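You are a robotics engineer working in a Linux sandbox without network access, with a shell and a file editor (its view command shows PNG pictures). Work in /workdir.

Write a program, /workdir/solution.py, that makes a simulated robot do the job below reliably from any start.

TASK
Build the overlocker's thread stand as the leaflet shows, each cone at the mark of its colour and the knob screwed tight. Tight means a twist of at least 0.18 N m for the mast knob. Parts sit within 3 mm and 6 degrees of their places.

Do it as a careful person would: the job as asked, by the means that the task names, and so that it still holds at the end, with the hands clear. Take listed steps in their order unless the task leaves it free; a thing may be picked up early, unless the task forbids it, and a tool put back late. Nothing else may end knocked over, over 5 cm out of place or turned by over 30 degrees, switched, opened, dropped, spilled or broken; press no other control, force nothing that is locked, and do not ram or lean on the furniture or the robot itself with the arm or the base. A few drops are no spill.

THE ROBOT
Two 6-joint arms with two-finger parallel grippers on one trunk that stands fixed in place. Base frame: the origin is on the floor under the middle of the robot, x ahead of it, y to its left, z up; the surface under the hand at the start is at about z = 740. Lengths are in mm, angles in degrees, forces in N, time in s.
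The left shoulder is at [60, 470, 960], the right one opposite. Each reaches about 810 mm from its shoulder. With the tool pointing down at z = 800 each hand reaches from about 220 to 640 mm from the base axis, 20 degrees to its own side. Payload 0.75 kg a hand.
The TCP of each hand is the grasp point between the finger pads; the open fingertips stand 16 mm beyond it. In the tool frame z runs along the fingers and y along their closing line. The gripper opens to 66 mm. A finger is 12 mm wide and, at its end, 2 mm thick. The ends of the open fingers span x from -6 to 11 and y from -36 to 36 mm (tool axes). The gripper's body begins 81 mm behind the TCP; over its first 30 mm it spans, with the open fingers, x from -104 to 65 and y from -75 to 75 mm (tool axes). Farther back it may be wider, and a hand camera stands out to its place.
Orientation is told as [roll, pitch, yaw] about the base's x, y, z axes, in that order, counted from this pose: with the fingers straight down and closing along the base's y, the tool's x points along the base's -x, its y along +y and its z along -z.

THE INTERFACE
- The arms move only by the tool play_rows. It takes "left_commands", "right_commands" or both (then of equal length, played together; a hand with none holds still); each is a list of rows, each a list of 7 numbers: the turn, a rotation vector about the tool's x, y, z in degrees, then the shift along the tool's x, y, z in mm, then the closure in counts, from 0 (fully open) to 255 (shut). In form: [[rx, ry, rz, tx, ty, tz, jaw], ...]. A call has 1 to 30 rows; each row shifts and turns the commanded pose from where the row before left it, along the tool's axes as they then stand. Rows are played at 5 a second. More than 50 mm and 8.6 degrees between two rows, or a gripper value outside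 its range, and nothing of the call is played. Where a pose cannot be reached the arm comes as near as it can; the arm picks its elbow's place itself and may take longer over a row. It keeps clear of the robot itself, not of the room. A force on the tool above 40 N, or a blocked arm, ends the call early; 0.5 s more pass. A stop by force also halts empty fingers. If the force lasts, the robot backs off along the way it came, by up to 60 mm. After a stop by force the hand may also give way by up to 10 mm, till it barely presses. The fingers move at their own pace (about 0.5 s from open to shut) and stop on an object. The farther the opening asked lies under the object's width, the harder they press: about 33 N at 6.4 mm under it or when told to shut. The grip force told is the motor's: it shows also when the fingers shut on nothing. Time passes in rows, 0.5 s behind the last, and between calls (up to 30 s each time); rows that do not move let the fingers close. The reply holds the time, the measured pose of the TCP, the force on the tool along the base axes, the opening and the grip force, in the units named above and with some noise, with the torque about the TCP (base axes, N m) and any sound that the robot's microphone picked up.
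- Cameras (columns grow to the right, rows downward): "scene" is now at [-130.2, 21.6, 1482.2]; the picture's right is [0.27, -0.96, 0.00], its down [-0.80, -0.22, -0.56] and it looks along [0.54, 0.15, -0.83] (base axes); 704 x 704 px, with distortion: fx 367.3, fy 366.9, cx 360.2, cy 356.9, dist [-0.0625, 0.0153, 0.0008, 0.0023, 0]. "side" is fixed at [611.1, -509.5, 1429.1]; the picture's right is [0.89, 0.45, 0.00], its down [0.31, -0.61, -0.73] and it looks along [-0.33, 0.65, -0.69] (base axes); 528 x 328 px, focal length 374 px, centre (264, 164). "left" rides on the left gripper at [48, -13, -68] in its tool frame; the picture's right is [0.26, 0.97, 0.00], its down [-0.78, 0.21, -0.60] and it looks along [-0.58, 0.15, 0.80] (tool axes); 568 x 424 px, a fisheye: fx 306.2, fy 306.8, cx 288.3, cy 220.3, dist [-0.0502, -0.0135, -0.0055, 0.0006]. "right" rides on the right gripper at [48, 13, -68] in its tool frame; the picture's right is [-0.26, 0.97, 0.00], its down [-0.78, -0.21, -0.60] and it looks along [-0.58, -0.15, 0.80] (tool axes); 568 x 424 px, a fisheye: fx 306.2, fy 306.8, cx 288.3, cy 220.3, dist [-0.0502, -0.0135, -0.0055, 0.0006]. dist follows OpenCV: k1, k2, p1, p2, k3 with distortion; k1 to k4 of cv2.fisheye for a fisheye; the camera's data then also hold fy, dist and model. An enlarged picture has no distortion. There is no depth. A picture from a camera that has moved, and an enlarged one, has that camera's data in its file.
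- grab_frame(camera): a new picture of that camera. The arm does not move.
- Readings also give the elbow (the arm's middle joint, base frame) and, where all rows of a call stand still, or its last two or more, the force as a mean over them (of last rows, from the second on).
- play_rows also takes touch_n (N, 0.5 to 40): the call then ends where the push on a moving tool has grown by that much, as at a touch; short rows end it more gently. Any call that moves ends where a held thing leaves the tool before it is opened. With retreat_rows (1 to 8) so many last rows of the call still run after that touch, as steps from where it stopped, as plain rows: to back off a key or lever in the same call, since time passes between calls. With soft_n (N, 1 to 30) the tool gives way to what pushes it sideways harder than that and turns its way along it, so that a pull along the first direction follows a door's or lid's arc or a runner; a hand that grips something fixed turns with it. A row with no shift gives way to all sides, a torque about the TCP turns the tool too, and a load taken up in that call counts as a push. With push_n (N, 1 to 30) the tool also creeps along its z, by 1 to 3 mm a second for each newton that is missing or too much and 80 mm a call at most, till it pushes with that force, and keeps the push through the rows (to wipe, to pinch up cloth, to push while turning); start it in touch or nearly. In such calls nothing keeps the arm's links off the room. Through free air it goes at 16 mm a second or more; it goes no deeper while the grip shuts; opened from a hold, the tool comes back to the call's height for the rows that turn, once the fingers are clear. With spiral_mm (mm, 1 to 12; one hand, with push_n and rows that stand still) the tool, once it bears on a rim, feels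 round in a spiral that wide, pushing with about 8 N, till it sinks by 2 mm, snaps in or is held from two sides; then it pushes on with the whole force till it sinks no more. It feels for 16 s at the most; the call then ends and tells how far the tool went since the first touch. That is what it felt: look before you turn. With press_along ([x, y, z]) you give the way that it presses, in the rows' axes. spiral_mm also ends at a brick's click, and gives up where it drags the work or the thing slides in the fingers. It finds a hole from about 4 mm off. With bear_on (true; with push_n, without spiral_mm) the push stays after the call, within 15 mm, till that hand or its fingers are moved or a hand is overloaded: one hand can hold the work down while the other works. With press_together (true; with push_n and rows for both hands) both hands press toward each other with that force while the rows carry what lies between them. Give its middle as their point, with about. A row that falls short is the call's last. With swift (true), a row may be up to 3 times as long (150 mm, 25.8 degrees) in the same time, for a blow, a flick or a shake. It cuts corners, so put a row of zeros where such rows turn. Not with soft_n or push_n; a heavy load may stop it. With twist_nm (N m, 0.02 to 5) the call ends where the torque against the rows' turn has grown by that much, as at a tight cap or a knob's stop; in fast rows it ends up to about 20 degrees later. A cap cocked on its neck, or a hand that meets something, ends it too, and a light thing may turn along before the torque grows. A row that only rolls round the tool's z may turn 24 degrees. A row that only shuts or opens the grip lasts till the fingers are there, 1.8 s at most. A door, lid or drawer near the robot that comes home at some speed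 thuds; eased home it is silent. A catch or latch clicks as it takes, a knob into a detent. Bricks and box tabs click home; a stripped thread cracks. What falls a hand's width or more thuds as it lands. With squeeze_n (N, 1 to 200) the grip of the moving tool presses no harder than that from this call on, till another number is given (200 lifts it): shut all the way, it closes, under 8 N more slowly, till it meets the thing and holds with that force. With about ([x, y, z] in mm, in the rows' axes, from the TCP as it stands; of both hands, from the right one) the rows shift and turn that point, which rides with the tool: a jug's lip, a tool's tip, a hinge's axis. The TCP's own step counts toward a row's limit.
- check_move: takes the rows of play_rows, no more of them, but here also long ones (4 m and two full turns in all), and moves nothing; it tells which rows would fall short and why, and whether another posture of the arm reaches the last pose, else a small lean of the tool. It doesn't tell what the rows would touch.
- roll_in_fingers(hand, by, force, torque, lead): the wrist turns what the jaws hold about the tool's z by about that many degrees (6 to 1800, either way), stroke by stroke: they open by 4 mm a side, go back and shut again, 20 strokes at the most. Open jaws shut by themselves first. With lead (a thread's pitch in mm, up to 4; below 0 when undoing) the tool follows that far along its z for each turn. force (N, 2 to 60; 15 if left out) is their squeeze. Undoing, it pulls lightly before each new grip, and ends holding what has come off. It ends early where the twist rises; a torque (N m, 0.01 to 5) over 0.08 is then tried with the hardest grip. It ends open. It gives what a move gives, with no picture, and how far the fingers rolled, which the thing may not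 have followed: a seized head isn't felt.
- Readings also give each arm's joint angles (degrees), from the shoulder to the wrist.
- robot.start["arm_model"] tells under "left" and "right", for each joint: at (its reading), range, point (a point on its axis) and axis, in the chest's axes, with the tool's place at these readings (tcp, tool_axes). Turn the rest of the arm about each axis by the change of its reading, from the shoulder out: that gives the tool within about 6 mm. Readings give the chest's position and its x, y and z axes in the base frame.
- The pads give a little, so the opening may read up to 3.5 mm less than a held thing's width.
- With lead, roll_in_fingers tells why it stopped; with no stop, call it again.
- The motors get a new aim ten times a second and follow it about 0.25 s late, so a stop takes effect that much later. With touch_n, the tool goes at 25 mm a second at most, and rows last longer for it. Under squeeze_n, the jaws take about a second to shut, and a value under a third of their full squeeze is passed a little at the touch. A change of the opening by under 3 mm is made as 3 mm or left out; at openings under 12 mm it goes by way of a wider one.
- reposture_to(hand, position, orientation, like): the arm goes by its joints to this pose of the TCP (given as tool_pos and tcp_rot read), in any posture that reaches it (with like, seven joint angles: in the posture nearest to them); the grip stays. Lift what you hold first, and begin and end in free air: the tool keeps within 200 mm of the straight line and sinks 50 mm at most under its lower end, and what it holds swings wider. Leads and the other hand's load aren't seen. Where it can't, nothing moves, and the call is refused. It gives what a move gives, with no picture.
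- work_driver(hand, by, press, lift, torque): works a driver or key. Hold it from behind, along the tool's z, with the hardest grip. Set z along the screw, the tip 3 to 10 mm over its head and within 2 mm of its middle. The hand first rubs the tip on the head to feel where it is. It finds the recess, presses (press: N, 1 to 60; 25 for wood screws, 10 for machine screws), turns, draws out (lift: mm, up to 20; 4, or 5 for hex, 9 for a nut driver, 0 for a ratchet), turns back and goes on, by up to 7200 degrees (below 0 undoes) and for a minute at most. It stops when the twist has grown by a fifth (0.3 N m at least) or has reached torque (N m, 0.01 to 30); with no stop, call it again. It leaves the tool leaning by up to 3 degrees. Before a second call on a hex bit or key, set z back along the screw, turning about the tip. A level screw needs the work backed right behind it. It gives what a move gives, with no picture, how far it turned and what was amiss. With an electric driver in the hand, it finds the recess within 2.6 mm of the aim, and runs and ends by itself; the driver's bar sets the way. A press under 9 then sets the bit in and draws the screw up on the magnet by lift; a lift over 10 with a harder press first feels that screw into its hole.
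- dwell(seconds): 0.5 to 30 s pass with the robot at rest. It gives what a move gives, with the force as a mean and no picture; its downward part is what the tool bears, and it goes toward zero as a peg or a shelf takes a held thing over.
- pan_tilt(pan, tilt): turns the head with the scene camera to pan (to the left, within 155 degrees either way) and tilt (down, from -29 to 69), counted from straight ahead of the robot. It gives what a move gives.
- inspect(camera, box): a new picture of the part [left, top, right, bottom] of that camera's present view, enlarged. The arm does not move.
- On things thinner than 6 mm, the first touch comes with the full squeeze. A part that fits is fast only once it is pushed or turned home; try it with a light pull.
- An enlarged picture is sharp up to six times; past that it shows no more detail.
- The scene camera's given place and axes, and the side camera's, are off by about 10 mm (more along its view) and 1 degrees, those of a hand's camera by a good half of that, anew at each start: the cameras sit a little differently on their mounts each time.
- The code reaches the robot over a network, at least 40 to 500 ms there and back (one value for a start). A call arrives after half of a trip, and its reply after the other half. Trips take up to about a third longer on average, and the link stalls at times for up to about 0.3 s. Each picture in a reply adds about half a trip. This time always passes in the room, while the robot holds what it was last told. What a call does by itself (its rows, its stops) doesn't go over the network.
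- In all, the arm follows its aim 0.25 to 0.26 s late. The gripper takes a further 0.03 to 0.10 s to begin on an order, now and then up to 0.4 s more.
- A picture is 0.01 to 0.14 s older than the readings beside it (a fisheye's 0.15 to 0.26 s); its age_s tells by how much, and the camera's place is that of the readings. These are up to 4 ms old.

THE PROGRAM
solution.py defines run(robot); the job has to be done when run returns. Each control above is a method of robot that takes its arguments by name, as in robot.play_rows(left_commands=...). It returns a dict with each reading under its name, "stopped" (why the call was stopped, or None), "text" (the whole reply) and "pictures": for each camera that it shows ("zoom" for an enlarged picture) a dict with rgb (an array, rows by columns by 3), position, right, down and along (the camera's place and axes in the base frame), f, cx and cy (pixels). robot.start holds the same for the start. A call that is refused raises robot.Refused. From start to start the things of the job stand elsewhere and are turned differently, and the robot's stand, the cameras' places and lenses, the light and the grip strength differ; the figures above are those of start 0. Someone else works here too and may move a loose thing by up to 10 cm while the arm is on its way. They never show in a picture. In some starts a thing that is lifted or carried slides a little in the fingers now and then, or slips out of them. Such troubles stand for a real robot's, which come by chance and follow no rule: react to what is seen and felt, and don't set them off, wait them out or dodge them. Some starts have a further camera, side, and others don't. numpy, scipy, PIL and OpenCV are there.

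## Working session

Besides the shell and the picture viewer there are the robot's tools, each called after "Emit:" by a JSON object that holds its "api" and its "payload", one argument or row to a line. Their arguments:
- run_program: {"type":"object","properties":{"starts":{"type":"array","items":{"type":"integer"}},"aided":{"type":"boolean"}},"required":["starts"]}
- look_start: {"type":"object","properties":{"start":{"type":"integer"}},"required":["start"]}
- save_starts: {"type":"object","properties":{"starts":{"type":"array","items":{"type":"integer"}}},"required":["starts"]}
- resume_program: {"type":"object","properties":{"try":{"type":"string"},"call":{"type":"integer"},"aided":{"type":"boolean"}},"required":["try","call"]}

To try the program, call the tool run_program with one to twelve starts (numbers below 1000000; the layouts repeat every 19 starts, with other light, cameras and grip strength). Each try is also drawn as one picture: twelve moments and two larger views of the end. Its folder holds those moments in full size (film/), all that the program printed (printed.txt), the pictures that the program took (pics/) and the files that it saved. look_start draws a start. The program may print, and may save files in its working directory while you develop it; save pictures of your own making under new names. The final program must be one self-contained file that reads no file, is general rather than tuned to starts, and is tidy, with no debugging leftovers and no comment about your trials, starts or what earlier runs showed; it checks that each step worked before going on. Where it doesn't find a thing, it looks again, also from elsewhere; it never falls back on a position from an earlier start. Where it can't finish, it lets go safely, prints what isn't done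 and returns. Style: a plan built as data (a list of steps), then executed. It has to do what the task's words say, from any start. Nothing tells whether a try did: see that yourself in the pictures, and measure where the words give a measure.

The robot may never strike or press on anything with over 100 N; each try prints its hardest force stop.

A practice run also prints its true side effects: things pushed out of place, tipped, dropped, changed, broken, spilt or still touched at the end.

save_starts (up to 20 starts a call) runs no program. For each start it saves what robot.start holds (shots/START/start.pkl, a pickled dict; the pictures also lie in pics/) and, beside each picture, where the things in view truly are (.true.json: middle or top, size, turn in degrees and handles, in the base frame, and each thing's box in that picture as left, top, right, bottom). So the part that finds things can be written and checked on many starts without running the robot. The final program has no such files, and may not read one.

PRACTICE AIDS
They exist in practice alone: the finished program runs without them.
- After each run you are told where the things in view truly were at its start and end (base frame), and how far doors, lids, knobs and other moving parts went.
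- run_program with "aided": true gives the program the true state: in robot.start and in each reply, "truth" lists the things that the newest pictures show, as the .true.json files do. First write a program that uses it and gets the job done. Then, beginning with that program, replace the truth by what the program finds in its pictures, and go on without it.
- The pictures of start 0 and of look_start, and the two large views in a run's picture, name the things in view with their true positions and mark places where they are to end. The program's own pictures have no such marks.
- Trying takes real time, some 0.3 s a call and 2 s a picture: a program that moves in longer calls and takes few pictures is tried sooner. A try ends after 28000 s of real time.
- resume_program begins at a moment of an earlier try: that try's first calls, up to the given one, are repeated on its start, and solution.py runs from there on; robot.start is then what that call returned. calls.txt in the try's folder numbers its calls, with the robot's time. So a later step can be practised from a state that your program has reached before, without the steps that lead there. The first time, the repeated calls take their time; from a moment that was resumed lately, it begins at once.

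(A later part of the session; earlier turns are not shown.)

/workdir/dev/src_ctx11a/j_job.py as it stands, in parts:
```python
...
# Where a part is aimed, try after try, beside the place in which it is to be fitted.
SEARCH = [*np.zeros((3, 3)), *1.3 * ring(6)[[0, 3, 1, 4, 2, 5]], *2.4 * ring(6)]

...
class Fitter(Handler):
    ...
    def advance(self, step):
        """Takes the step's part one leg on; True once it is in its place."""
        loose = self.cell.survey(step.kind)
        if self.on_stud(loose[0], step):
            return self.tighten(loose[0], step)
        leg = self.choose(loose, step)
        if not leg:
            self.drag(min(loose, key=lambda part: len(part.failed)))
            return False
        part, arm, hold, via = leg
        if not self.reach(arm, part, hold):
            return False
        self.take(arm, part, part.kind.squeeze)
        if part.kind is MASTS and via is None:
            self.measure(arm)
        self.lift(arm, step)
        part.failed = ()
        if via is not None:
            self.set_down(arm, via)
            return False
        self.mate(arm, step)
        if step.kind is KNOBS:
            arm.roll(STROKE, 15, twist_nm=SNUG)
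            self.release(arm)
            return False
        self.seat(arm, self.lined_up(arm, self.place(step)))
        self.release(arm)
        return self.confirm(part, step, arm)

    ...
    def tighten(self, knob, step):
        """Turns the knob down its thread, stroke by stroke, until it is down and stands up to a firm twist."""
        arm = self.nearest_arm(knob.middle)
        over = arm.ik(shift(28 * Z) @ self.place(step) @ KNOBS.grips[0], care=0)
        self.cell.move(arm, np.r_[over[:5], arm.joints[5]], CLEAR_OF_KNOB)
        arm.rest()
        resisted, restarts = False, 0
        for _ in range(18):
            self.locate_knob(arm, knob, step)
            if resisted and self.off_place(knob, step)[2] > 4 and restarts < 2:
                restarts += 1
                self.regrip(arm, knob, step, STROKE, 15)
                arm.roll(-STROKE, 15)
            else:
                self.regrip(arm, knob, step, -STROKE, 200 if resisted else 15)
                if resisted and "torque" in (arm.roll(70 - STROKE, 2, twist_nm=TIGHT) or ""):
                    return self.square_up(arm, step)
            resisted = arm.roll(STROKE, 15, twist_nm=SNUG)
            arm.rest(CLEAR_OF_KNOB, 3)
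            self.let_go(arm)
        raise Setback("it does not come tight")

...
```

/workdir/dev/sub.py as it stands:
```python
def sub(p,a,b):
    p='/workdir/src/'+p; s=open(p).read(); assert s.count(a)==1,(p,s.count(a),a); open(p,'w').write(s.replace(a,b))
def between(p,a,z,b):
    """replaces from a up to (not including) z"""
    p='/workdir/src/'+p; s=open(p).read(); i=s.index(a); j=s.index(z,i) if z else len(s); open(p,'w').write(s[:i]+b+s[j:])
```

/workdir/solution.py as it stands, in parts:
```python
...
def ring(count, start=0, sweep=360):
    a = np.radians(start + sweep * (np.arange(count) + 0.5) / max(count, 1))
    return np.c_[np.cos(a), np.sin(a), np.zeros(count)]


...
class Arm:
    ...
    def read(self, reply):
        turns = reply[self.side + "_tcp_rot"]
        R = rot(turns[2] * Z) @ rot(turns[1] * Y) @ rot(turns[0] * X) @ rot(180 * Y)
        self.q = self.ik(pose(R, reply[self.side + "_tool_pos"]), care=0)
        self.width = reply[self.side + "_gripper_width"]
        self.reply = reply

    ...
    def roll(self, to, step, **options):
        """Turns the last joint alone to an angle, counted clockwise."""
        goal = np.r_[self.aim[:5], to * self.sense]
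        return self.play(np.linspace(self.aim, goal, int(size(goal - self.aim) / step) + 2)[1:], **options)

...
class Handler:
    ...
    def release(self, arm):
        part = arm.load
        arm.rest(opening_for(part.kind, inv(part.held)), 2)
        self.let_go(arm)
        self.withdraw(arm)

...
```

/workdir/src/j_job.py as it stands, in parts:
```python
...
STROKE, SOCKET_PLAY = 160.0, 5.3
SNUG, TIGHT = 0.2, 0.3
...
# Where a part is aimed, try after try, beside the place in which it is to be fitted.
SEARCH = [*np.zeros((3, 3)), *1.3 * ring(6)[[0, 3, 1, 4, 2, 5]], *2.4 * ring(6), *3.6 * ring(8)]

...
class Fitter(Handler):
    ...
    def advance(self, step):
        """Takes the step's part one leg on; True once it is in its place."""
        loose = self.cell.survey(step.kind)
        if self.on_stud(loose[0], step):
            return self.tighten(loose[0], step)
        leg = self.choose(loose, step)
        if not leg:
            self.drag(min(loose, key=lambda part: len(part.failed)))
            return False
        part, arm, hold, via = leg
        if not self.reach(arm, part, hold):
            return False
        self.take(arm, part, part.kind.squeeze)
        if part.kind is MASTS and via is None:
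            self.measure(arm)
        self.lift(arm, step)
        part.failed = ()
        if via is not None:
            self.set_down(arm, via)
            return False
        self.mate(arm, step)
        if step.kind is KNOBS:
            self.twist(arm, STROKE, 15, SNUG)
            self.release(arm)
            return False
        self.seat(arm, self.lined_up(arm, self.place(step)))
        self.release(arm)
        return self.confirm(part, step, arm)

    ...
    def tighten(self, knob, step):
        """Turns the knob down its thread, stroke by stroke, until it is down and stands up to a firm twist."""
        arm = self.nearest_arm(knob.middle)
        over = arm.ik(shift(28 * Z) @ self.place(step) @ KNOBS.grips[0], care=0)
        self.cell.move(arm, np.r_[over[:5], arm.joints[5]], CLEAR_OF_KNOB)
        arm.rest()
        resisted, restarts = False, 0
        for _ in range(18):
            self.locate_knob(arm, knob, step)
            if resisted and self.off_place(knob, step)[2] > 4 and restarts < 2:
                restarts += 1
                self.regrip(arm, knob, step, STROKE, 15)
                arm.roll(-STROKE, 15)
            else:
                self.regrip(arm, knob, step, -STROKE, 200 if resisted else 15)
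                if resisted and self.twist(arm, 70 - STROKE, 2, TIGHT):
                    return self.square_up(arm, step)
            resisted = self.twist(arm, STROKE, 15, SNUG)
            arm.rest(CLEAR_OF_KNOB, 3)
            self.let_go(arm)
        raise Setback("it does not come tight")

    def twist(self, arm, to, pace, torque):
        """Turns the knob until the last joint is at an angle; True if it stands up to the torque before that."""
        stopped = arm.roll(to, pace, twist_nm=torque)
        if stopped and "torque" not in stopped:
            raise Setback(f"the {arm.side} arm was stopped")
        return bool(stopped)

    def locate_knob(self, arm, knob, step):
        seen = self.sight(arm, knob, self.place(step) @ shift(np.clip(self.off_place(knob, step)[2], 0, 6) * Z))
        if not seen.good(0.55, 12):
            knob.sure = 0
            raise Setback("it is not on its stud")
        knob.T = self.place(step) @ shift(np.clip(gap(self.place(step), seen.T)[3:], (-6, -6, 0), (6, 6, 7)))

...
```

View /workdir/runs/041_start1035/film.png

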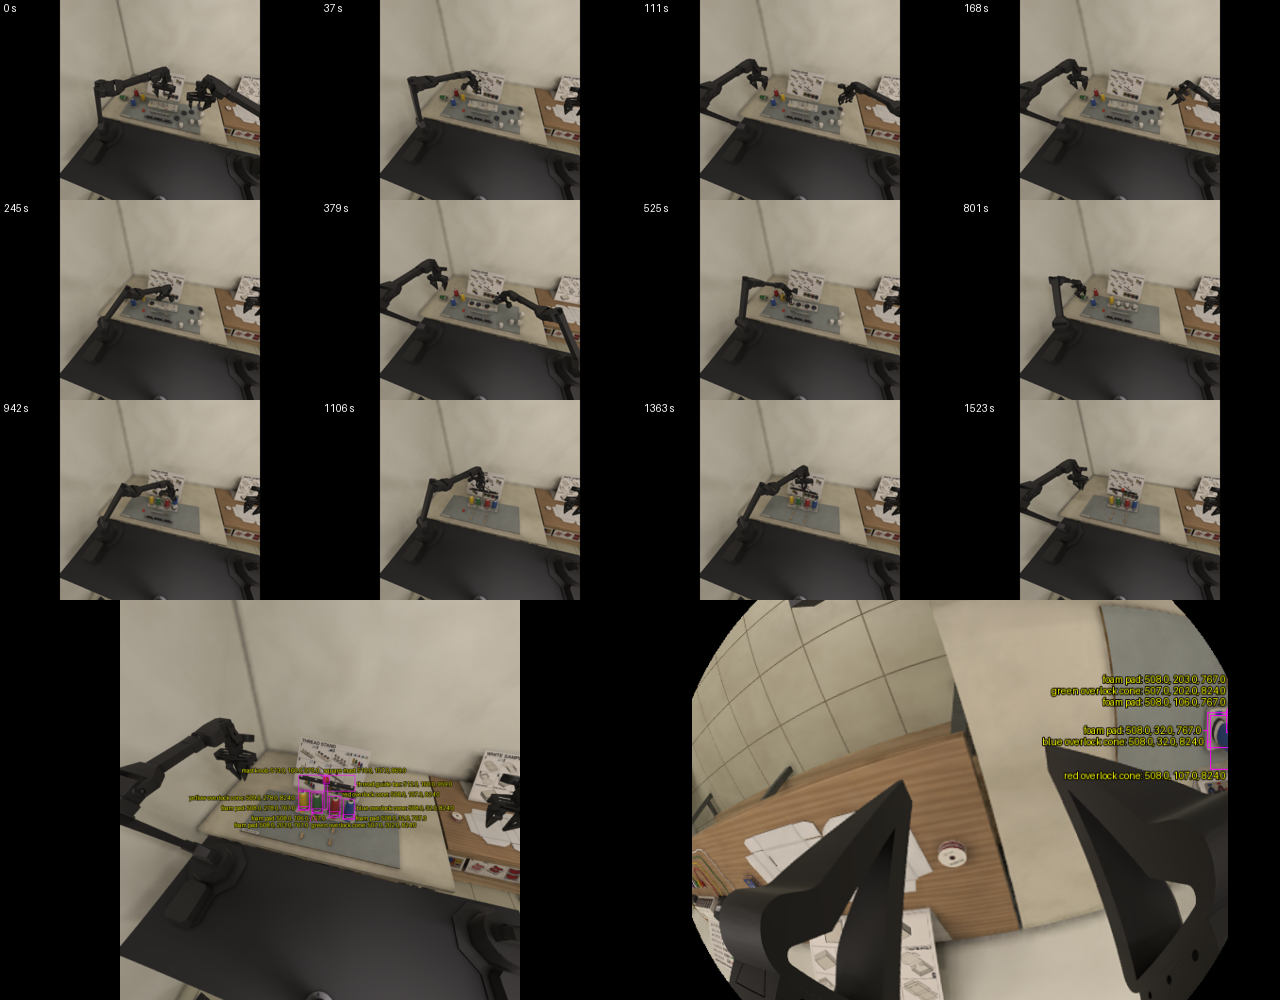

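```bash
cd /workdir/runs/041_start1035; awk '$1>=1130 && $1<=1345' notes.txt | cut -c1-190
```

```text
1130     slide 12 by 35 err [ 0.6  0.5 -1.6] q [-1  3 -1  0 -1 -2] F [ -1   1 -10]
1137 measure 123 knob w 28.80 moved [-0.1 -0.  -0.   0.7  0.  -2.1] scores ['0.95/42', '0.95/42', '0.81/63'] stand 0.81/63 [ 0.3 -0.2  0.2] at [  4.    1.4 239.2]
1137 sight 123 guide bar 1.00/73 [-0.4  0.5 -0.1  0.6 -0.6  0. ]
1140     slide 6 by 20 err [ 2.   0.7 -1. ] q [-1  1  0 -1 -4 -2] F [ 28 -20   8]
1141     slide 6 by 3 err [ 0.5 -0.6  0.2] q [-1  2 -3  2  0  0] F [ 28 -19   8]
1142     slide 30 by 1 err [ 0.5 -0.   0.5] q [ 0  3 -7  0  4  0] F [ 27 -19   8]
1144     slide 3 by 9 err [-0.6  0.6  1.8] q [ 0  0 -3  0  5 -1] F [ 21 -14   4]
1144 measure 124 knob w 28.80 moved [-0.1 -1.   0.   0.1 -0.1 -0.3] scores ['0.91/43', '0.90/42', '0.87/68'] stand 0.87/68 [-0.2  0.3  0.3] at [  0.4   0.2 209.6]
1144 sight 124 guide bar 0.99/96 [ 0.  -0.7 -0.1  0.9 -0.2  0.7]
1147     roll 160.00 15 q5 -159.57 Tz 0.06
1150     slide 8 by 20 err [-0.9  0.8  1.9] q [ 0 -5  6  0 -2  0] F [-24  17 -11]
1152 sight 125 knob 1.00/38 [ 0.3  0.5  0.   1.1 -0.3  1.4]
1158     slide 30 by 23 err [-1.   0.4 -0.2] q [ 1 -2  5 -3 -1  1] F [ 28 -20   7]
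1160 picked True knob w 28.60 grip 13.00
1165     roll 160.00 15 q5 -159.55 Tz 0.01
1166 sight 126 knob 0.92/39 [-0.1  0.2 -0.   0.2  0.3 -0.3]
1172     slide 30 by 6 err [0.1 0.4 2.3] q [-1 -2 -1  2  1  1] F [ 4 -4  7]
1174 picked True knob w 29.40 grip 12.50
1180     roll 160.00 15 q5 -159.78 Tz 0.04
1181 sight 127 knob 0.90/39 [ 0.1  0.3 -0.   0.5  0.1  0.8]
1187     slide 30 by 7 err [ 0.5 -0.5  0.4] q [ 0  1 -3  0  0  2] F [ 5 -3  7]
1189 picked True knob w 29.00 grip 12.20
1194     roll 160.00 15 q5 -159.36 Tz 0.06
1196 sight 128 knob 0.92/39 [-0.  -0.  -0.   0.9 -0.8 -0.2]
1202 picked True knob w 29.20 grip 12.60
1208     roll 160.00 15 q5 -159.74 Tz 0.02
1209 sight 129 knob 0.92/39 [ 0.1 -0.2 -0.   0.3  0.1 -2.1]
1215     slide 30 by 4 err [-0.1 -0.1 -1. ] q [ 0  0  1  1 -1 -4] F [-9  6  0]
1217 picked True knob w 29.00 grip 12.80
1222     roll 160.00 15 q5 -159.73 Tz 0.05
1224 sight 130 knob 0.92/39 [-0.3  0.1 -0.   0.9 -0.  -2.6]
1230 picked True knob w 29.40 grip 12.70
1235     roll 160.00 15 q5 -159.46 Tz 0.09
1237 sight 131 knob 0.92/39 [-0.2  0.1 -0.   0.6 -0.2  1.5]
1242     slide 30 by 2 err [0.3 0.1 1.2] q [ 0 -1  0 -2 -1  1] F [-18  11  -6]
1244 picked True knob w 29.20 grip 12.50
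1250 STOP left stopped in row 20 (left hand): the held thing left the tool; the commanded pose is now the measured one
1250     roll 160.00 15 q5 -126.08 Tz 0.01
1250 PRINT knob: the left arm was stopped
1254     slide 8 by 20 err [-1.1 -0.7 13.1] q [  0 -12  -3   3   0  -2] F [-24  17 -11]
1261 sight 132 knob 1.00/37 [ 0.5 -0.4  0.  -6.3 -5.9 -0.6]
1268 sight 133 knob 1.00/37 [-0.1 -0.3 -0.  -5.8 -5.7 -0.1]
1275 sight 134 knob 1.00/35 [ 0.1 -0.3 -0.  -5.3 -6.6  0.2]
1275 confirm False knob
1279 sight 135 knob 0.92/38 [ 0.6 -0.7 -0.  -4.9 -5.8 -0.1]
1282     slide 30 by 23 err [ 0.9  0.7 -1.5] q [-1  2 -1  0  0  0] F [ 27 -19   7]
1284 picked True knob w 28.60 grip 12.70
1286     slide 30 by 7 err [-1.5 -1.6 -0.2] q [ 2 -3  6  0 -4  1] F [-21  14  -9]
1287     slide 30 by 2 err [-0.  -0.9 -0.6] q [ 0  3 -4  2  2 -2] F [ 4 -4  6]
1290 STOP left stopped in row 8 (left hand): the held thing left the tool; the commanded pose is now the measured one
1290     roll 160.00 15 q5 57.68 Tz 0.04
1290 PRINT knob: the left arm was stopped
1294     slide 8 by 20 err [ 1.4  0.2 14.2] q [ -1 -11  -7  -2  -2   1] F [-25  16 -12]
1301 sight 136 knob 1.00/37 [ 0.3 -0.1 -0.  -1.   0.3  0.1]
1301 confirm True knob
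1304 sight 137 knob 0.95/39 [ 0.1 -0.6 -0.   0.3 -0.6  0.1]
1308     slide 30 by 27 err [-0.5  0.2 -1.3] q [-1  2 -1  2  3  2] F [ 27 -19   7]
1310 picked True knob w 29.00 grip 12.60
1314 STOP left stopped in row 8 (left hand): the held thing left the tool; the commanded pose is now the measured one
1314     roll 160.00 15 q5 58.59 Tz 0.02
1314 PRINT knob: the left arm was stopped
1317     slide 8 by 20 err [ 1.3  0.2 13.9] q [ -2 -19   8   2 -13   0] F [-25  18 -12]
1324 sight 138 knob 1.00/37 [ 0.   0.  -0.  -0.9  0.5 -0.1]
1324 confirm True knob
1328 sight 139 knob 0.95/38 [-0.1 -0.6 -0.   0.2 -0.7  0.4]
1332     slide 30 by 25 err [ 0.4  0.4 -1.4] q [-1  5 -7  1  6  1] F [ 28 -19   7]
1334 picked True knob w 29.00 grip 12.40
1338 STOP left stopped in row 8 (left hand): the held thing left the tool; the commanded pose is now the measured one
1338     roll 160.00 15 q5 54.08 Tz 0.03
1338 PRINT knob: the left arm was stopped
1342     slide 8 by 20 err [ 0.2  0.3 14.2] q [  0 -18   5  -1  -8   1] F [-24  17 -10]
```

```bash
cd /workdir/runs/041_start1016; awk '$1>=1170' notes.txt | cut -c1-170; grep -n "KNOB" ../../src/*.py | cut -c1-200
```

```text
1170     slide 30 by 4 err [ 0.2 -0.4  3.4] q [ 0 -1 -5  0  2 -5] F [-24  16  -9]
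1171     slide 30 by 3 err [-0.9  0.7 -8. ] q [ 0  1 14  0 -8 -2] F [-20  14  -8]
1172     slide 30 by 8 err [ 1.7 -0.4 12.9] q [  0   0 -25  -1  13   3] F [-4  3 -5]
1173     slide 30 by 13 err [ 0.3 -0.9  7. ] q [  0   2 -18   1  11   3] F [ 4 -3  7]
1174     slide 30 by 7 err [ 0.1 -0.4 -1.3] q [ 0  3 -3  0  2 -3] F [ 21 -15   5]
1176 picked True knob w 28.40 grip 14.30
1181     roll 160.00 15 q5 -159.11 Tz 0.03
1182 sight 172 knob 0.95/37 [ 0.1  0.1 -0.   0.7 -0.4  2.8]
1187     slide 30 by 10 err [-0.   0.8 -4.3] q [ -1  -4  16   1 -12   1] F [-13   9  -5]
1188     slide 30 by 4 err [0.4 1.6 0.6] q [-1 -5  8 -1 -5 -1] F [-23  16  -9]
1189     slide 30 by 2 err [ 0.2 -0.1 -0.1] q [  0   5 -10   1   8  -1] F [-1  2  2]
1191 picked True knob w 29.10 grip 14.80
1196     roll 160.00 15 q5 -159.39 Tz 0.04
1197 sight 173 knob 0.94/35 [ 0.  -0.2 -0.   0.4 -0.1 -0.2]
1202     slide 30 by 5 err [ 0.5 -0.2 -1.1] q [ 0  2 -2  0  0  0] F [ 18 -12   1]
1204 picked True knob w 28.60 grip 14.40
1209     roll 160.00 15 q5 -159.33 Tz 0.04
1210 sight 174 knob 0.89/36 [ 0.1 -0.1 -0.   0.5  0.1  1.8]
1216 picked True knob w 29.40 grip 13.20
1222 STOP left stopped in row 19 (left hand): the held thing left the tool; the commanded pose is now the measured one
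1222     roll 160.00 15 q5 -105.57 Tz -0.01
1222 PRINT knob: the left arm was stopped
1225     slide 8 by 20 err [-5.  -1.  13.3] q [  3 -21  13   2  -4   2] F [-23  17 -11]
1231 sight 175 knob 1.00/34 [ 0.  -0.4  0.   0.   0.1 -1. ]
1231 confirm True knob
1234 sight 176 knob 0.92/37 [ 0.2  0.5 -0.   1.4  0.2  0.6]
1238     slide 30 by 30 err [-0.1 -1.  -1.8] q [ 1  2 -1  1  0 -2] F [ 26 -20   7]
1240 picked True knob w 28.70 grip 14.90
1244 STOP left stopped in row 7 (left hand): the held thing left the tool; the commanded pose is now the measured one
1244     roll 160.00 15 q5 67.67 Tz 0.01
1244 PRINT knob: the left arm was stopped
1247     slide 8 by 20 err [-0.1  0.8 13.3] q [  0 -20  11  -1 -11   1] F [-24  17 -12]
1254 sight 177 knob 0.94/35 [ 0.3  0.1  0.  -1.2 -0.1 -0.6]
1254 confirm True knob
1256 sight 178 knob 1.00/38 [-0.   0.5 -0.   0.7 -1.2  0.4]
1259     slide 30 by 34 err [ 1.1  0.2 -0.2] q [ -1   6 -11   1   7   0] F [ 29 -20   7]
1261 picked True knob w 28.60 grip 14.70
1264 STOP left stopped in row 7 (left hand): the held thing left the tool; the commanded pose is now the measured one
1264     roll 160.00 15 q5 71.51 Tz -0.01
1264 PRINT knob: the left arm was stopped
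1267     slide 8 by 20 err [ 1.6  0.8 13.1] q [ -2 -18   8   0 -12  -1] F [-24  18 -12]
1274 sight 179 knob 1.00/33 [-0.1  0.1  0.   5.   6.6 -1.6]
1280 sight 180 knob 1.00/37 [-0.2  0.   0.   6.1  5.6  0.3]
1285 sight 181 knob 1.00/35 [-0.3 -0.1 -0.   5.9  5.3 -0.1]
1285 confirm False knob
1288 sight 182 knob 0.97/38 [ 0.1 -0.9  0.   6.9  4.9 -2.5]
1292     slide 30 by 31 err [ 0.4 -0.2 -2.5] q [ 0  2  2  1 -3  1] F [ 28 -19   8]
1294 picked True knob w 28.40 grip 15.10
1295     slide 30 by 8 err [2.4 0.9 0.8] q [ -1   6 -13  -3   7  -1] F [ 19 -12   1]
1296     slide 30 by 3 err [1.  1.1 0.4] q [ -1   5 -11  -3   8   1] F [ 28 -19   7]
1298 STOP left stopped in row 3 (left hand): the torque grew by the amount asked; the commanded pose is now the measured one
1298     roll 160.00 15 q5 144.94 Tz -0.08
1299 sight 183 knob 0.95/38 [-0.4 -0.5 -0.   0.8 -0.6 -4.2]
1301     slide 30 by 7 err [ 1.8 -0.7  6.2] q [  0  -1 -10  -2   3   3] F [11 -8  6]
1302     slide 30 by 6 err [ 1.  -0.4  3. ] q [ 0  0 -5  0  1  2] F [-8  5 -4]
1303     slide 30 by 3 err [-0.3  0.3 -1.2] q [0 0 2 0 0 2] F [ 19 -12   7]
1305 picked True knob w 28.40 grip 21.90
1307 STOP left stopped in row 7 (left hand): the torque grew by the amount asked; the commanded pose is now the measured one
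1307     roll -90.00 2 q5 149.77 Tz 0.17
1309     roll -158.07 2 q5 157.36 Tz -0.09
1311     slide 8 by 20 err [-1.8  1.4 11.6] q [  0 -19  12   1  -6  -7] F [-24  18 -11]
1312 sight 184 guide bar 1.00/51 [ 0.9  0.1  4.1  0.   0.1 -0.2]
1313 sight 185 knob 1.00/39 [ 0.4  0.4 -0.  -0.  -0.   0.6]
1313 confirm True knob
1313 STEP 15 call 957
1320 cpu 96.21
../../src/c_shapes.py:160:KNOB = Lathe(TINTS["red"], [(z, r, TINTS["red"]) for z, r in ((0, 9), (6, 14.6), (18, 14.6), (20, 12.7))],
../../src/g_parts.py:39:        if self.shape is KNOB:
../../src/g_parts.py:40:            return lambda eye: np.vstack([KNOB.outline(eye), arc(KNOB.height * Z, KNOB.radius_at(KNOB.height), 24)])
../../src/g_parts.py:64:KNOBS = Kind("knob", KNOB, TINTS["red"], (0, 90, 180), grips([(12, 8)], (0,), 0),
../../src/j_job.py:5:CLEAR_OF_KNOB = 48.0
../../src/j_job.py:6:STOCK = [*CONES.values(), KNOBS, *[PADS] * 4, BARS, *[INSERTS] * 4, MASTS]
../../src/j_job.py:35:            + [Step(MASTS, 0, 0, SOCKET_TOP), BAR_STEP, Step(KNOBS, 0, 202, 11, 5.5)])
../../src/j_job.py:55:        return part.kind is KNOBS and np.hypot(x, y) < 9 and abs(z) < step.depth + 5
../../src/j_job.py:78:        if step.kind is KNOBS:
../../src/j_job.py:151:        if arm.load.kind is KNOBS:
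../../src/j_job.py:159:        over = arm.ik(shift(28 * Z) @ self.place(step) @ KNOBS.grips[0], care=0)
../../src/j_job.py:160:        self.cell.move(arm, np.r_[over[:5], arm.joints[5]], CLEAR_OF_KNOB)
../../src/j_job.py:174:            arm.rest(CLEAR_OF_KNOB, 3)
../../src/j_job.py:195:        tool = pose(swing(arm.T[:3, 2], -Z) @ arm.T[:3, :3], at(knob.T, KNOBS.grips[0][:3, 3]))
../../src/j_job.py:227:        if part.kind in (BARS, KNOBS):
../../src/j_job.py:265:            near = part.kind is KNOBS or size(self.off_place(part, step)[:2]) < 20
../../src/j_job.py:267:                part.placed = part.kind is not KNOBS
```

```bash
cd /workdir/runs/041_start1016; awk '$1>=734 && $1<=1041' notes.txt | grep -v "slide" | sed -E "s/scores \[([^,]*),[^]]*\]/\1/; s/measure //; s/moved //" | cut -c1-150; awk -F't=' '{split($2,a," "); if (a[1]>=750 && a[1]<=1041) print}' truth.txt | grep -o "t=[0-9]*\|squ.mast[^/]*/[0-9.]*" | tr '\n' ' ' | cut -c1-3500
```

```text
734 sight 93 blue cone 0.86/135 [-0.  -0.   0.  -0.5 -0.1 -0.3]
734 confirm True blue cone
734 STEP 12 call 490
734 PLAN mast 0 left from [-105.   -2.    2.] tilt 70 [-12.   0. 149.] 30 None
739 observe 94 left target [ 0.1 -0.2 -0.1  3.3 -0.7  0.8]
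746 picked True mast w 11.30 grip 21.70
746 95 mast w 11.30 [ 0.3  0.6 -0.3 -1.2 -0.1 -1.3] '0.96/50' stand 1.00/26 [ 0.1  0.6 -0.2] at [-106.1  104.9    1.5]
762 96 mast w 11.30 [ 0.   1.  -0.   1.2 -0.   2.4] '0.96/50' stand 0.78/18 [-0.3  0.4  0.7] at [ 1.  -3.1 45. ]
766 97 mast w 11.30 [ 0.1  0.1  0.1  0.4 -0.2  0.2] '0.96/50' stand 1.00/18 [-0.3  0.9  0. ] at [ 3.7 -3.4 30.1]
769 98 mast w 11.30 [ 0.  -0.2  0.1 -0.2 -0.1 -0.3] '0.94/50' stand 0.91/22 [-0.4  1.2  0.9] at [ 3.  -5.1 37.7]
773 99 mast w 11.30 [ 0.  -0.3  0.  -0.3 -0.1 -0.7] '0.96/50' stand 1.00/18 [-0.4  0.6  0.5] at [-0.7 -1.6 30.4]
775 100 mast w 11.30 [ 0.  -0.2  0.  -0.2 -0.1 -0.3] '0.92/49' stand 0.89/18 [-0.1  0.7  0.6] at [-0.7 -1.3 39.9]
780 101 mast w 11.30 [ 0.  -0.3  0.1 -0.1 -0.1 -0.6] '0.88/50' stand 1.00/18 [-0.   0.5 -0.3] at [ 2.  -0.1 30.4]
782 102 mast w 11.30 [ 0.  -0.3  0.  -0.3 -0.1 -0.6] '0.98/50' stand 1.00/18 [-0.2  1.7  0. ] at [ 0.3  3.  38.8]
789 103 mast w 11.30 [ 0.  -0.6  0.1 -0.4 -0.1 -1.5] '0.92/49' stand 1.00/20 [-0.   0.6  0.6] at [ 1.  -1.  30.2]
791 104 mast w 11.30 [ 0.  -0.2  0.  -0.2 -0.1 -0.3] '0.98/48' stand 0.84/19 [0.  1.2 1.5] at [ 0.7 -2.8 41.2]
795 105 mast w 11.30 [ 0.  -1.5 -0.  -1.2 -0.  -3.5] '0.96/47' stand 1.00/18 [-0.1  0.3 -0.3] at [-3.6  0.7 30.4]
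798 106 mast w 11.30 [ 0.  0.  0.  0. -0.  0.] '0.92/48' stand 0.90/20 [0.1 1.2 0.8] at [ 0.1 -2.6 39.3]
802 107 mast w 11.30 [ 0.  -0.4 -0.  -0.3 -0.  -0.9] '1.00/45' stand 1.00/19 [-0.3  0.7 -0.2] at [ 1.   1.  29.9]
804 108 mast w 11.30 [ 0.  -0.6 -0.  -0.5  0.  -1.4] '1.00/45' stand 0.95/19 [-0.2  0.3  0.6] at [-1.9  1.3 38.9]
811 109 mast w 11.30 [ 0.  -0.7  0.  -0.4 -0.1 -1.6] '1.00/44' stand 0.95/19 [-0.1  0.6  0.5] at [ 1.  -2.6 29.9]
813 110 mast w 11.30 [ 0.   0.  -0.   0.  -0.   0.1] '1.00/44' stand 0.90/20 [0.1 0.5 0.8] at [ 0.8 -5.  38.1]
817 111 mast w 11.30 [ 0.  -0.1  0.  -0.1 -0.  -0.3] '0.95/44' stand 0.95/20 [-0.5  0.5  0.7] at [-0.  -0.7 30.2]
819 112 mast w 11.30 [ 0.  -0.2  0.  -0.1 -0.  -0.4] '1.00/44' stand 0.89/18 [0.1 0.2 0.4] at [-1.3 -0.6 41.3]
826 113 mast w 11.30 [-0.  -2.  -0.  -1.6  0.1 -5.1] '1.00/43' stand 1.00/20 [-0.2  0.6  0.6] at [-2.7 -2.5 29.8]
828 114 mast w 11.30 [ 0.   0.1 -0.1  0.1  0.1  0.3] '0.95/43' stand 0.95/20 [-0.2  0.4  0.4] at [-3.5 -2.9 37.9]
833 115 mast w 11.30 [ 0.  -0.6 -0.  -0.2  0.  -1.7] '1.00/41' stand 1.00/21 [-0.1  0.3  0.3] at [ 2.1  1.8 30.1]
836 116 mast w 11.30 [ 0.  -0.  -0.  -0.   0.1 -0.2] '1.00/41' stand 0.95/22 [-0.   0.5  0.8] at [ 2.   1.9 40. ]
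842 117 mast w 11.30 [ 0.  -0.7  0.  -0.2  0.  -1.9] '0.97/40' stand 1.00/23 [-0.1 -0.2  0.1] at [ 1.3  2.6 30.1]
845 118 mast w 11.30 [ 0.   0.  -0.  -0.   0.  -0.1] '1.00/40' stand 0.95/22 [-0.2  0.5  1.1] at [ 0.4  1.6 39.6]
852 119 mast w 11.30 [ 0.4 -1.4  0.2 -1.  -0.7 -3.7] '0.78/40' stand 0.95/21 [-0.1  0.1  0.4] at [-5.1 -0.  30.2]
854 120 mast w 11.30 [-0.  -0.1 -0.  -0.   0.  -0.2] '1.00/40' stand 0.95/21 [-0.1  0.1  0.6] at [-4.7 -2.  40.2]
861 121 mast w 11.30 [-0.  -0.6 -0.  -0.5  0.  -1.5] '0.97/35' stand 0.95/21 [-0.2  0.5  0.4] at [-0.8 -1.3 29.9]
863 122 mast w 11.30 [-0.3  0.6 -0.1  0.3  0.3  1.5] '0.89/35' stand 0.91/22 [-0.1  0.1  0.7] at [-1.1 -3.3 38.2]
870 123 mast w 11.30 [-0.  -0.6 -0.  -0.2  0.  -1.5] '0.94/35' stand 1.00/21 [-0.3  0.1  0.4] at [-0.5 -1.9 29.4]
872 124 mast w 11.30 [-0.  -0.  -0.   0.   0.  -0.1] '1.00/35' stand 0.86/21 [0.4 0.1 0.9] at [ 0.2 -2.9 40.5]
878 125 mast w 11.30 [-0.  -0.4 -0.1 -0.2  0.1 -1.2] '1.00/35' stand 1.00/22 [-0.3  0.1  0.4] at [ 3.2 -2.5 29.6]
880 126 mast w 11.30 [-0.  -0.  -0.  -0.   0.1 -0.1] '0.97/35' stand 0.86/22 [-0.3 -0.1  0.4] at [ 1.9 -4.4 37.3]
886 127 mast w 11.30 [-0.  -0.7  0.  -0.4 -0.  -1.7] '1.00/33' stand 1.00/24 [-0.1 -0.4  0.1] at [ 2.8  0.7 29.8]
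888 128 mast w 11.30 [-0.  -0.6  0.  -0.3 -0.  -1.5] '0.97/33' stand 0.95/22 [-0.3  0.4  0.5] at [ 1.9 -0.8 41. ]
888 PRINT mast: the mast has turned in the hand
904 129 mast w 11.30 [-0.   0.8 -0.1  0.8  0.1  2. ] '0.94/35' stand 1.00/30 [ 0.3  0.1 -0.4] at [-107.2  107.5   31. ]
912 PLAN mast 0 left from [-104.   -3.   -1.] tilt 70 [-12.   0. 149.] 30 None
914 observe 130 left target [ 0.9  0.8  0.  -1.5  1.3  0.1]
922 picked True mast w 11.30 grip 22.20
922 131 mast w 11.30 [ 0.5  1.1 -0.4  0.4 -0.1 -1.5] '0.82/49' stand 1.00/23 [ 0.1 -0.1 -0. ] at [-101.3  102.9    2.3]
937 132 mast w 11.30 [ 0.   0.8  0.1  0.9 -0.1  2. ] '0.96/46' stand 1.00/21 [ 1.7 -2.1  1.6] at [-0.7 -0.7 40.3]
941 133 mast w 11.30 [ 0.  -0.2  0.1 -0.1 -0.1 -0.3] '1.00/46' stand 0.96/24 [-0.2  1.   0.7] at [ 2.9 -6.3 30.4]
943 134 mast w 11.30 [ 0. -0. -0. -0. -0. -0.] '1.00/46' stand 0.96/25 [0.  0.8 1. ] at [ 1.9 -4.3 40.6]
948 135 mast w 11.30 [ 0.5  0.1  0.   0.4 -0.4  0.7] '0.91/46' stand 1.00/21 [ 0.3  0.1 -0.4] at [ 3.1 -1.8 30.4]
950 136 mast w 11.30 [ 0.  -0.1 -0.  -0.1  0.1 -0.3] '0.98/46' stand 1.00/21 [ 0.2  0.1 -0. ] at [ 1.3 -0.2 39.5]
957 137 mast w 11.30 [ 0.  -0.5  0.  -0.4 -0.1 -1.2] '1.00/45' stand 1.00/22 [0.1 0.  0.1] at [ 0.3 -2.1 30.2]
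960 138 mast w 11.30 [ 0.  -0.2 -0.  -0.2  0.  -0.4] '1.00/45' stand 0.90/20 [0.2 0.  0. ] at [ 0.2 -3.8 38.1]
966 139 mast w 11.30 [ 0.  -0.1  0.  -0.  -0.  -0.3] '0.98/45' stand 1.00/21 [ 0.   0.3 -0.5] at [ 1.1 -1.2 30.3]
968 140 mast w 11.30 [-0.  -0.2 -0.1 -0.3  0.1 -0.5] '0.96/45' stand 0.95/22 [0.1 0.  0.4] at [-0.9 -0.1 39. ]
975 141 mast w 11.30 [ 0.  -0.3  0.  -0.1 -0.1 -0.7] '0.98/44' stand 1.00/21 [-0.2  0.5  0.4] at [-0.6 -2.2 30.2]
977 142 mast w 11.30 [-0.  -0.6  0.  -0.6  0.  -1.3] '0.95/44' stand 0.95/20 [-0.4  0.4  0.7] at [-2.8 -1.5 39.6]
981 143 mast w 11.30 [-0.  -0.7  0.  -0.5  0.  -1.7] '0.91/43' stand 1.00/23 [-0.1  0.1 -0.4] at [-1.5  1.4 30.3]
983 144 mast w 11.30 [-0.  -0.1  0.  -0.1 -0.  -0.2] '0.95/43' stand 1.00/21 [-0.5 -0.  -0.2] at [-4.   2.3 36.6]
987 145 mast w 11.30 [ 0.  -0.3  0.  -0.1 -0.1 -0.7] '0.98/43' stand 1.00/23 [-0.   0.1  0.3] at [ 0.4 -2.1 30.2]
989 146 mast w 11.30 [ 0.  -0.4  0.  -0.3 -0.1 -0.9] '1.00/42' stand 0.90/20 [-0.7  1.4  0.1] at [ 0.3 -2.8 40.1]
993 147 mast w 11.30 [ 0.   0.1  0.   0.2 -0.1  0.3] '1.00/41' stand 1.00/23 [ 0.  -0.2 -0.5] at [-0.4  1.5 30.2]
996 148 mast w 11.30 [ 0.  -0.2  0.  -0.1 -0.1 -0.3] '1.00/41' stand 1.00/21 [-0.3  1.1  0.6] at [-1.2  0.1 41.3]
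1002 149 mast w 11.30 [ 0.  -0.4  0.  -0.3 -0.1 -1. ] '0.98/41' stand 1.00/21 [-0.1  0.5 -0. ] at [ 0.4 -1.4 30.1]
1004 150 mast w 11.30 [-0.  -0.6 -0.  -0.6  0.1 -1.4] '1.00/41' stand 0.95/22 [0.1 0.2 0.7] at [-1.9  0.2 41.7]
1012 151 mast w 11.30 [ 0.  -1.3  0.6 -0.8 -1.8 -3.9] '0.90/40' stand 1.00/25 [ 0.1 -0.5 -0.3] at [-0.3  4.  30.3]
1014 152 mast w 11.30 [ 0.  -0.2  0.  -0.2 -0.  -0.5] '0.95/40' stand 1.00/23 [-0.1  0.   0.1] at [-1.5  4.  36.6]
1021 153 mast w 11.30 [-0.  -1.1 -0.  -0.6 -0.  -2.7] '1.00/38' stand 0.95/22 [-0.   0.4  0.3] at [-0.7  1.2 30.1]
1023 154 mast w 11.30 [-0.  -0.4 -0.  -0.3  0.  -0.9] '1.00/38' stand 1.00/21 [-0.   0.4  0.9] at [-1.8  0.3 37.8]
1028 155 mast w 11.30 [-0.  -1.6 -0.1 -1.1  0.1 -4. ] '0.97/37' stand 1.00/23 [-0.   0.1  0.3] at [-4.1  2.  30. ]
1030 156 mast w 11.30 [-0.   0.1 -0.1  0.1  0.1  0.3] '1.00/37' stand 1.00/23 [0.1 0.5 0.6] at [-2.2  3.2 38.8]
1034 157 mast w 11.30 [ 0.   0.7 -0.   0.4  0.   1.8] '1.00/37' stand 1.00/22 [-0.5  0.3  0.4] at [ 1.4 -1.5 24.2]
1041 sight 158 mast 0.97/63 [-0.   0.3 -1.9 -0.1 -1.5  0.3]
1041 confirm True mast
1041 STEP 13 call 783
1041 PLAN guide bar 0 left from [-178.    0.    2.] tilt 12 [ 0.  6. 17.] 38 None
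t=756 squ.mast[527, 132, 1001]/75 t=761 squ.mast[507, 154, 914]/1 t=762 squ.mast[506, 153, 914]/1 t=763 squ.mast[505, 153, 906]/2 t=764 squ.mast[506, 154, 903]/2 t=766 squ.mast[507, 153, 899]/2 t=767 squ.mast[508, 152, 906]/3 t=768 squ.mast[508, 151, 906]/3 t=770 squ.mast[504, 155, 902]/3 t=771 squ.mast[504, 156, 902]/3 t=772 squ.mast[505, 155, 899]/2 t=774 squ.mast[505, 156, 908]/3 t=775 squ.mast[505, 155, 908]/3 t=776 squ.mast[505, 156, 907]/2 t=777 squ.mast[505, 156, 904]/2 t=778 squ.mast[505, 157, 901]/3 t=779 squ.mast[505, 156, 899]/2 t=781 squ.mast[505, 158, 907]/3 t=782 squ.mast[505, 158, 908]/3 t=783 squ.mast[504, 158, 905]/3 t=784 squ.mast[504, 157, 905]/2 t=785 squ.mast[504, 158, 901]/3 t=786 squ.mast[505, 158, 903]/3 t=789 squ.mast[505, 156, 899]/3 t=790 squ.mast[506, 154, 910]/3 t=791 squ.mast[505, 153, 910]/3 t=792 squ.mast[502, 155, 907]/3 t=793 squ.mast[501, 157, 902]/3 t=795 squ.mast[502, 157, 899]/3 t=796 squ.mast[505, 154, 906]/4 t=797 squ.mast[506, 153, 908]/3 t=799 squ.mast[506, 156, 906]/3 t=801 squ.mast[505, 157, 899]/3 t=803 squ.mast[504, 157, 908]/3 t=805 squ.mast[501, 156, 907]/2 t=806 squ.mast[504, 156, 903]/2 t=807 squ.mast[504, 156, 902]/2 t=808 squ.mast[505, 155, 902]/2 t=809 squ.mast[504, 155, 902]/2 t=810 squ.mast[505, 154, 899]/2 t=812 squ.mast[506, 152, 906]/3 t=812 squ.mast[506, 152, 907]/3 t=814 squ.mast[503, 158, 901]/3 t=815 squ.mast[502, 158, 901]/3 t=817 squ.mast[503, 156, 899]/2 t=818 squ.mast[503, 156, 910]/2 t=820 squ.mast[502, 158, 907]/3 t=821 squ.mast[504, 156, 903]/3 t=827 squ.mast[504, 154, 907]/2 t=829 squ.mast[506, 157, 905]/2 t=830 squ.mast[507, 158, 903]/2 t=831 squ.mast[507, 158, 901]/2 t=833 squ.mast[507, 158, 899]/2 t=834 squ.mast[508, 157, 909]/2 t=836 squ.mast[505, 159, 905]/2 t=837 squ.mast[503, 161, 901]/2 t=838 squ.mast[505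, 159, 904]/2 t=839 squ.mast[505, 158, 903]/2 t=840 squ.mast[505, 160, 901]/2 t=842 squ.mast[506, 158, 899]/3 t=843 squ.mast[506, 158, 908]/3 t=844 squ.mast[506, 157, 909]/3 t=845 squ.mast[501, 157, 905]/3 t=846 squ.mast[502, 158, 904]/3 t=847 squ.mast[502, 157, 904]/2 t=848 squ.mast[501, 159, 902]/3 t=849 squ.mast[502, 159, 900]/3 t=851 squ.mast[501, 156, 899]/2 t=853 squ.mast[501, 154, 908]/2 t=854 squ.mast[501, 154, 909]/2 t=855 squ.mast[504, 155, 907]/1 t=856 squ.mast[503, 154, 902]/2 t=858 squ.mast[505, 156, 903]/1 t=862 squ.mast[504, 153, 907]/2 t=864 squ.mast[503, 156, 905]/3 t=865 squ.mast[505, 153, 903]/2 t=866 squ.mast[505, 154, 903]/3 t=867 squ.mast[505, 156, 902]/3 t=868 squ.mast[505, 155, 902]/3 t=871 squ.mast[506, 154, 910]/2 t=873 squ.mast[509, 157, 908]/2 t=874 squ.mast[507, 156, 903]/2 t=875 squ.mast[506, 155, 902]/3 t=876 squ.mast[507, 155, 903]/2 t=877 squ.mast[508, 154, 899]/2 t=879 squ.mast[507, 152, 907]/2 t=881 squ.mast[507, 156, 904]/3 t=882 squ.mast[508, 159, 902]/2 t=883 squ.mast[509, 158, 904]/2 t=884 squ.mast[508, 158, 903]/2 t=886 squ.mast[508, 157, 899]/2 t=887 squ.mast[509, 156, 910]/2 t=889 squ.mast[509, 157, 910]/2 t=890 squ.mast[509, 157, 913]/2 t=899 squ.mast[512, 178, 973]/115 t=903 squ.mast[401, 156, 798]/92 t=904 squ.mast[401, 157, 797]/92 t=906 squ.mast[401, 155, 772]/92 t=907 squ.mast[404, 152, 765]/90 t=923 squ.mast[404, 152, 796]/90 t=931 squ.mast[528, 132, 1000]/75 t=936 squ.mast[506, 155, 910]/0 t=938 squ.mast[507, 152, 902]/1 t=939 squ.mast[508, 152, 901]/1 t=940 squ.mast[509, 151, 899]/1 t=942 squ.mast[509, 151, 909]/1 t=943 squ.mast[509, 152, 909]/1 t=944 squ.mast[506, 155, 906]/1 t=945 squ.mast[506, 156, 905]/1 t
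```

```bash
cd /workdir/dev; python3 - <<'E'
from sub import sub, between
sub('j_job.py','*2.4 * ring(6), *3.6 * ring(8)]','*2.4 * ring(6)]')
sub('j_job.py','            self.twist(arm, STROKE, 15, SNUG)\n            self.release(arm)','            arm.roll(STROKE, 15, twist_nm=SNUG)\n            self.release(arm)')
sub('j_job.py','if resisted and self.twist(arm, 70 - STROKE, 2, TIGHT):','if resisted and "torque" in (arm.roll(70 - STROKE, 2, twist_nm=TIGHT) or ""):')
sub('j_job.py','resisted = self.twist(arm, STROKE, 15, SNUG)','resisted = arm.roll(STROKE, 15, twist_nm=SNUG)')
between('j_job.py','    def twist(self','    def locate_knob','')
sub('j_job.py','''        """Turns the knob down its thread, stroke by stroke, until it is down and stands up to a firm twist."""
''','''        """Turns the knob down its thread, stroke by stroke, until it is down and stands up to a firm twist.

        It has resisted a light stroke if the torque rose or the fingers slid round it.
        """
''')
E
python3 build.py; diff sol_v2.py ../solution.py; awk 'length>120' ../solution.py; python3 -c "import ast;ast.parse(open('/workdir/solution.py').read())"; grep -c "twist(" ../solution.py
```

```text
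1548a1549,1553
> def stations(way):
>     """Points along a way, which is given by its corners and its end."""
>     return np.vstack([np.linspace(a, b, 4) for a, b in zip([np.zeros(3), *way], way)])
> 
> 
1550c1555,1558
<     """The shifts along the ground that would give a part more room, or tip the bar off its edge; best first."""
---
>     """The ways along the ground to more room around and above a part, or that tip the bar off its edge; best first.
> 
>     They are straight, or they first draw a long part out lengthwise.
>     """
1556,1562c1564,1573
<         moved = np.array([skin + np.r_[share * way + Z, 0] for share in (0, 0.3, 0.6, 1)])
<         before, after = room(moved[[0, -1], :, None], things).mean(1)
<         passable = room(moved, things + scene.ground()).min() > least and on_table(scene, part.middle + way)
<         return after - before - size(way) / 30 + min(abs(way @ tipping), 25) if passable else 0
< 
<     ways = [(gain(way), way) for length in (12, 25, 40, 60) for way in length * ring(24, -7.5) @ scene.stand[:3, :3].T]
<     return [way for gain, way in sorted(ways, key=lambda found: -found[0]) if gain > 0]
---
>         moved = skin + as_balls(stations(way) + Z)[:, None]
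>         before, after = sum(room(moved[[0, -1], :, None] + [0, 0, rise, 0], things).mean(1) for rise in (0, 50))
>         passable = room(moved, things + scene.ground()).min() > least and on_table(scene, part.middle + way[-1])
>         return after - before - size(way[-1]) / 20 + min(abs(way[-1] @ tipping), 25) if passable else 0
> 
>     ways = [[way] for length in (12, 25, 40, 60) for way in length * ring(24, -7.5) @ scene.stand[:3, :3].T]
>     if isinstance(part.shape, Prism):
>         along = part.T[:3, part.shape.half.argmax()] * (1, 1, 0)
>         ways += [[out * along, out * along + aside * np.cross(Z, along)] for out, aside in grid((230, -230), (42, -42))]
>     return [way for gain, way in sorted(zip(map(gain, ways), ways), key=lambda found: -found[0]) if gain > 0]
1566c1577
<     """The arm, the hold of its shut fingers on top of a part, and the shift by which to drag it; or None."""
---
>     """The arm, the hold of its shut fingers on top of a part, and the way along which to drag it; or None."""
1573c1584
<             qs = [arm.ik(each) for each in (tool, tool @ shift(-BACK * Z), shift(way - 5 * Z) @ tool)]
---
>             qs = [arm.ik(each) for each in (tool @ shift(-BACK * Z), *[shift(spot) @ tool for spot in stations(way)])]
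1577c1588
<                     plans.append((strain(arm, qs[0]) + abs(tilt) / 30 + 14 / free, arm, inv(part.T) @ tool))
---
>                     plans.append((strain(arm, qs[1]) + abs(tilt) / 30 + 14 / free, arm, inv(part.T) @ tool))
1680c1691
<             part.T, part.sure = shift(way) @ part.T, 0
---
>             part.T, part.sure = shift(way[-1]) @ part.T, 0
1682c1693,1694
<             self.carry(arm, shift(way) @ pressed, 5, free=False)
---
>             for corner in way:
>                 self.carry(arm, shift(corner) @ pressed, 5, free=False)
1962c1974,1977
<         """Turns the knob down its thread, stroke by stroke, until it is down and stands up to a firm twist."""
---
>         """Turns the knob down its thread, stroke by stroke, until it is down and stands up to a firm twist.
> 
>         It has resisted a light stroke if the torque rose or the fingers slid round it.
>         """
1993,1996c2008,2010
<         upright = swing(arm.T[:3, 2], -Z) @ arm.T[:3, :3]
<         for _ in range(3):
<             if arm.settle(pose(upright, at(knob.T, KNOBS.grips[0][:3, 3])), 1.5, 3, slack=2) < 3:
<                 break
---
>         tool = pose(swing(arm.T[:3, 2], -Z) @ arm.T[:3, :3], at(knob.T, KNOBS.grips[0][:3, 3]))
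>         if not any(arm.settle(tool, 1.5, 3, slack=2) < limit for limit in (3, 3, 5)):
>             raise Setback("the fingers did not get to the knob")
2051c2065
<         """Frees the hands after a setback; True if the step's part has come to sit in its place."""
---
>         """Frees the hands after a setback and looks for a lost part in its place; True if that completes the step."""
2063,2065c2077,2082
<         lost = [part for part in self.scene.known() if part.kind is step.kind and not part.sure]
<         return step.kind is not KNOBS and any(size(self.off_place(part, step)[:2]) < 20 and self.confirm(part, step)
<                                               for part in lost)
---
>         for part in self.scene.known():
>             near = part.kind is KNOBS or size(self.off_place(part, step)[:2]) < 20
>             if part.kind is step.kind and not part.sure and near and self.confirm(part, step):
>                 part.placed = part.kind is not KNOBS
>                 return part.placed
>         return False
0
```

```bash
cd /workdir/dev; cp ../solution.py sol_v3.py; rm -rf src_ctx12; cp -r ../src src_ctx12; grep -n "harness\|devlog\|open(" ../solution.py; head -30 ../solution.py
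```

```text
"""Builds the overlocker's thread stand: pads, inserts, cones, mast, guide bar, knob.

Lengths are in mm, angles in degrees, poses are 4 x 4 matrices. The arms and cameras are
first calibrated on the stand itself; every part is then measured by fitting its outline
to the edges in the pictures, on the table, in the hand and in its place.
"""
from collections import defaultdict
from contextlib import suppress
from dataclasses import dataclass
from functools import cached_property
from itertools import product

import cv2
import numpy as np

X, Y, Z = np.eye(3)


# ---------------------------------------------------------------- geometry

def unit(v):
    v = np.asarray(v, float)
    return v / np.maximum(np.linalg.norm(v, axis=-1, keepdims=True), 1e-12)


def size(v):
    return float(np.linalg.norm(v))


def rot(v):
```

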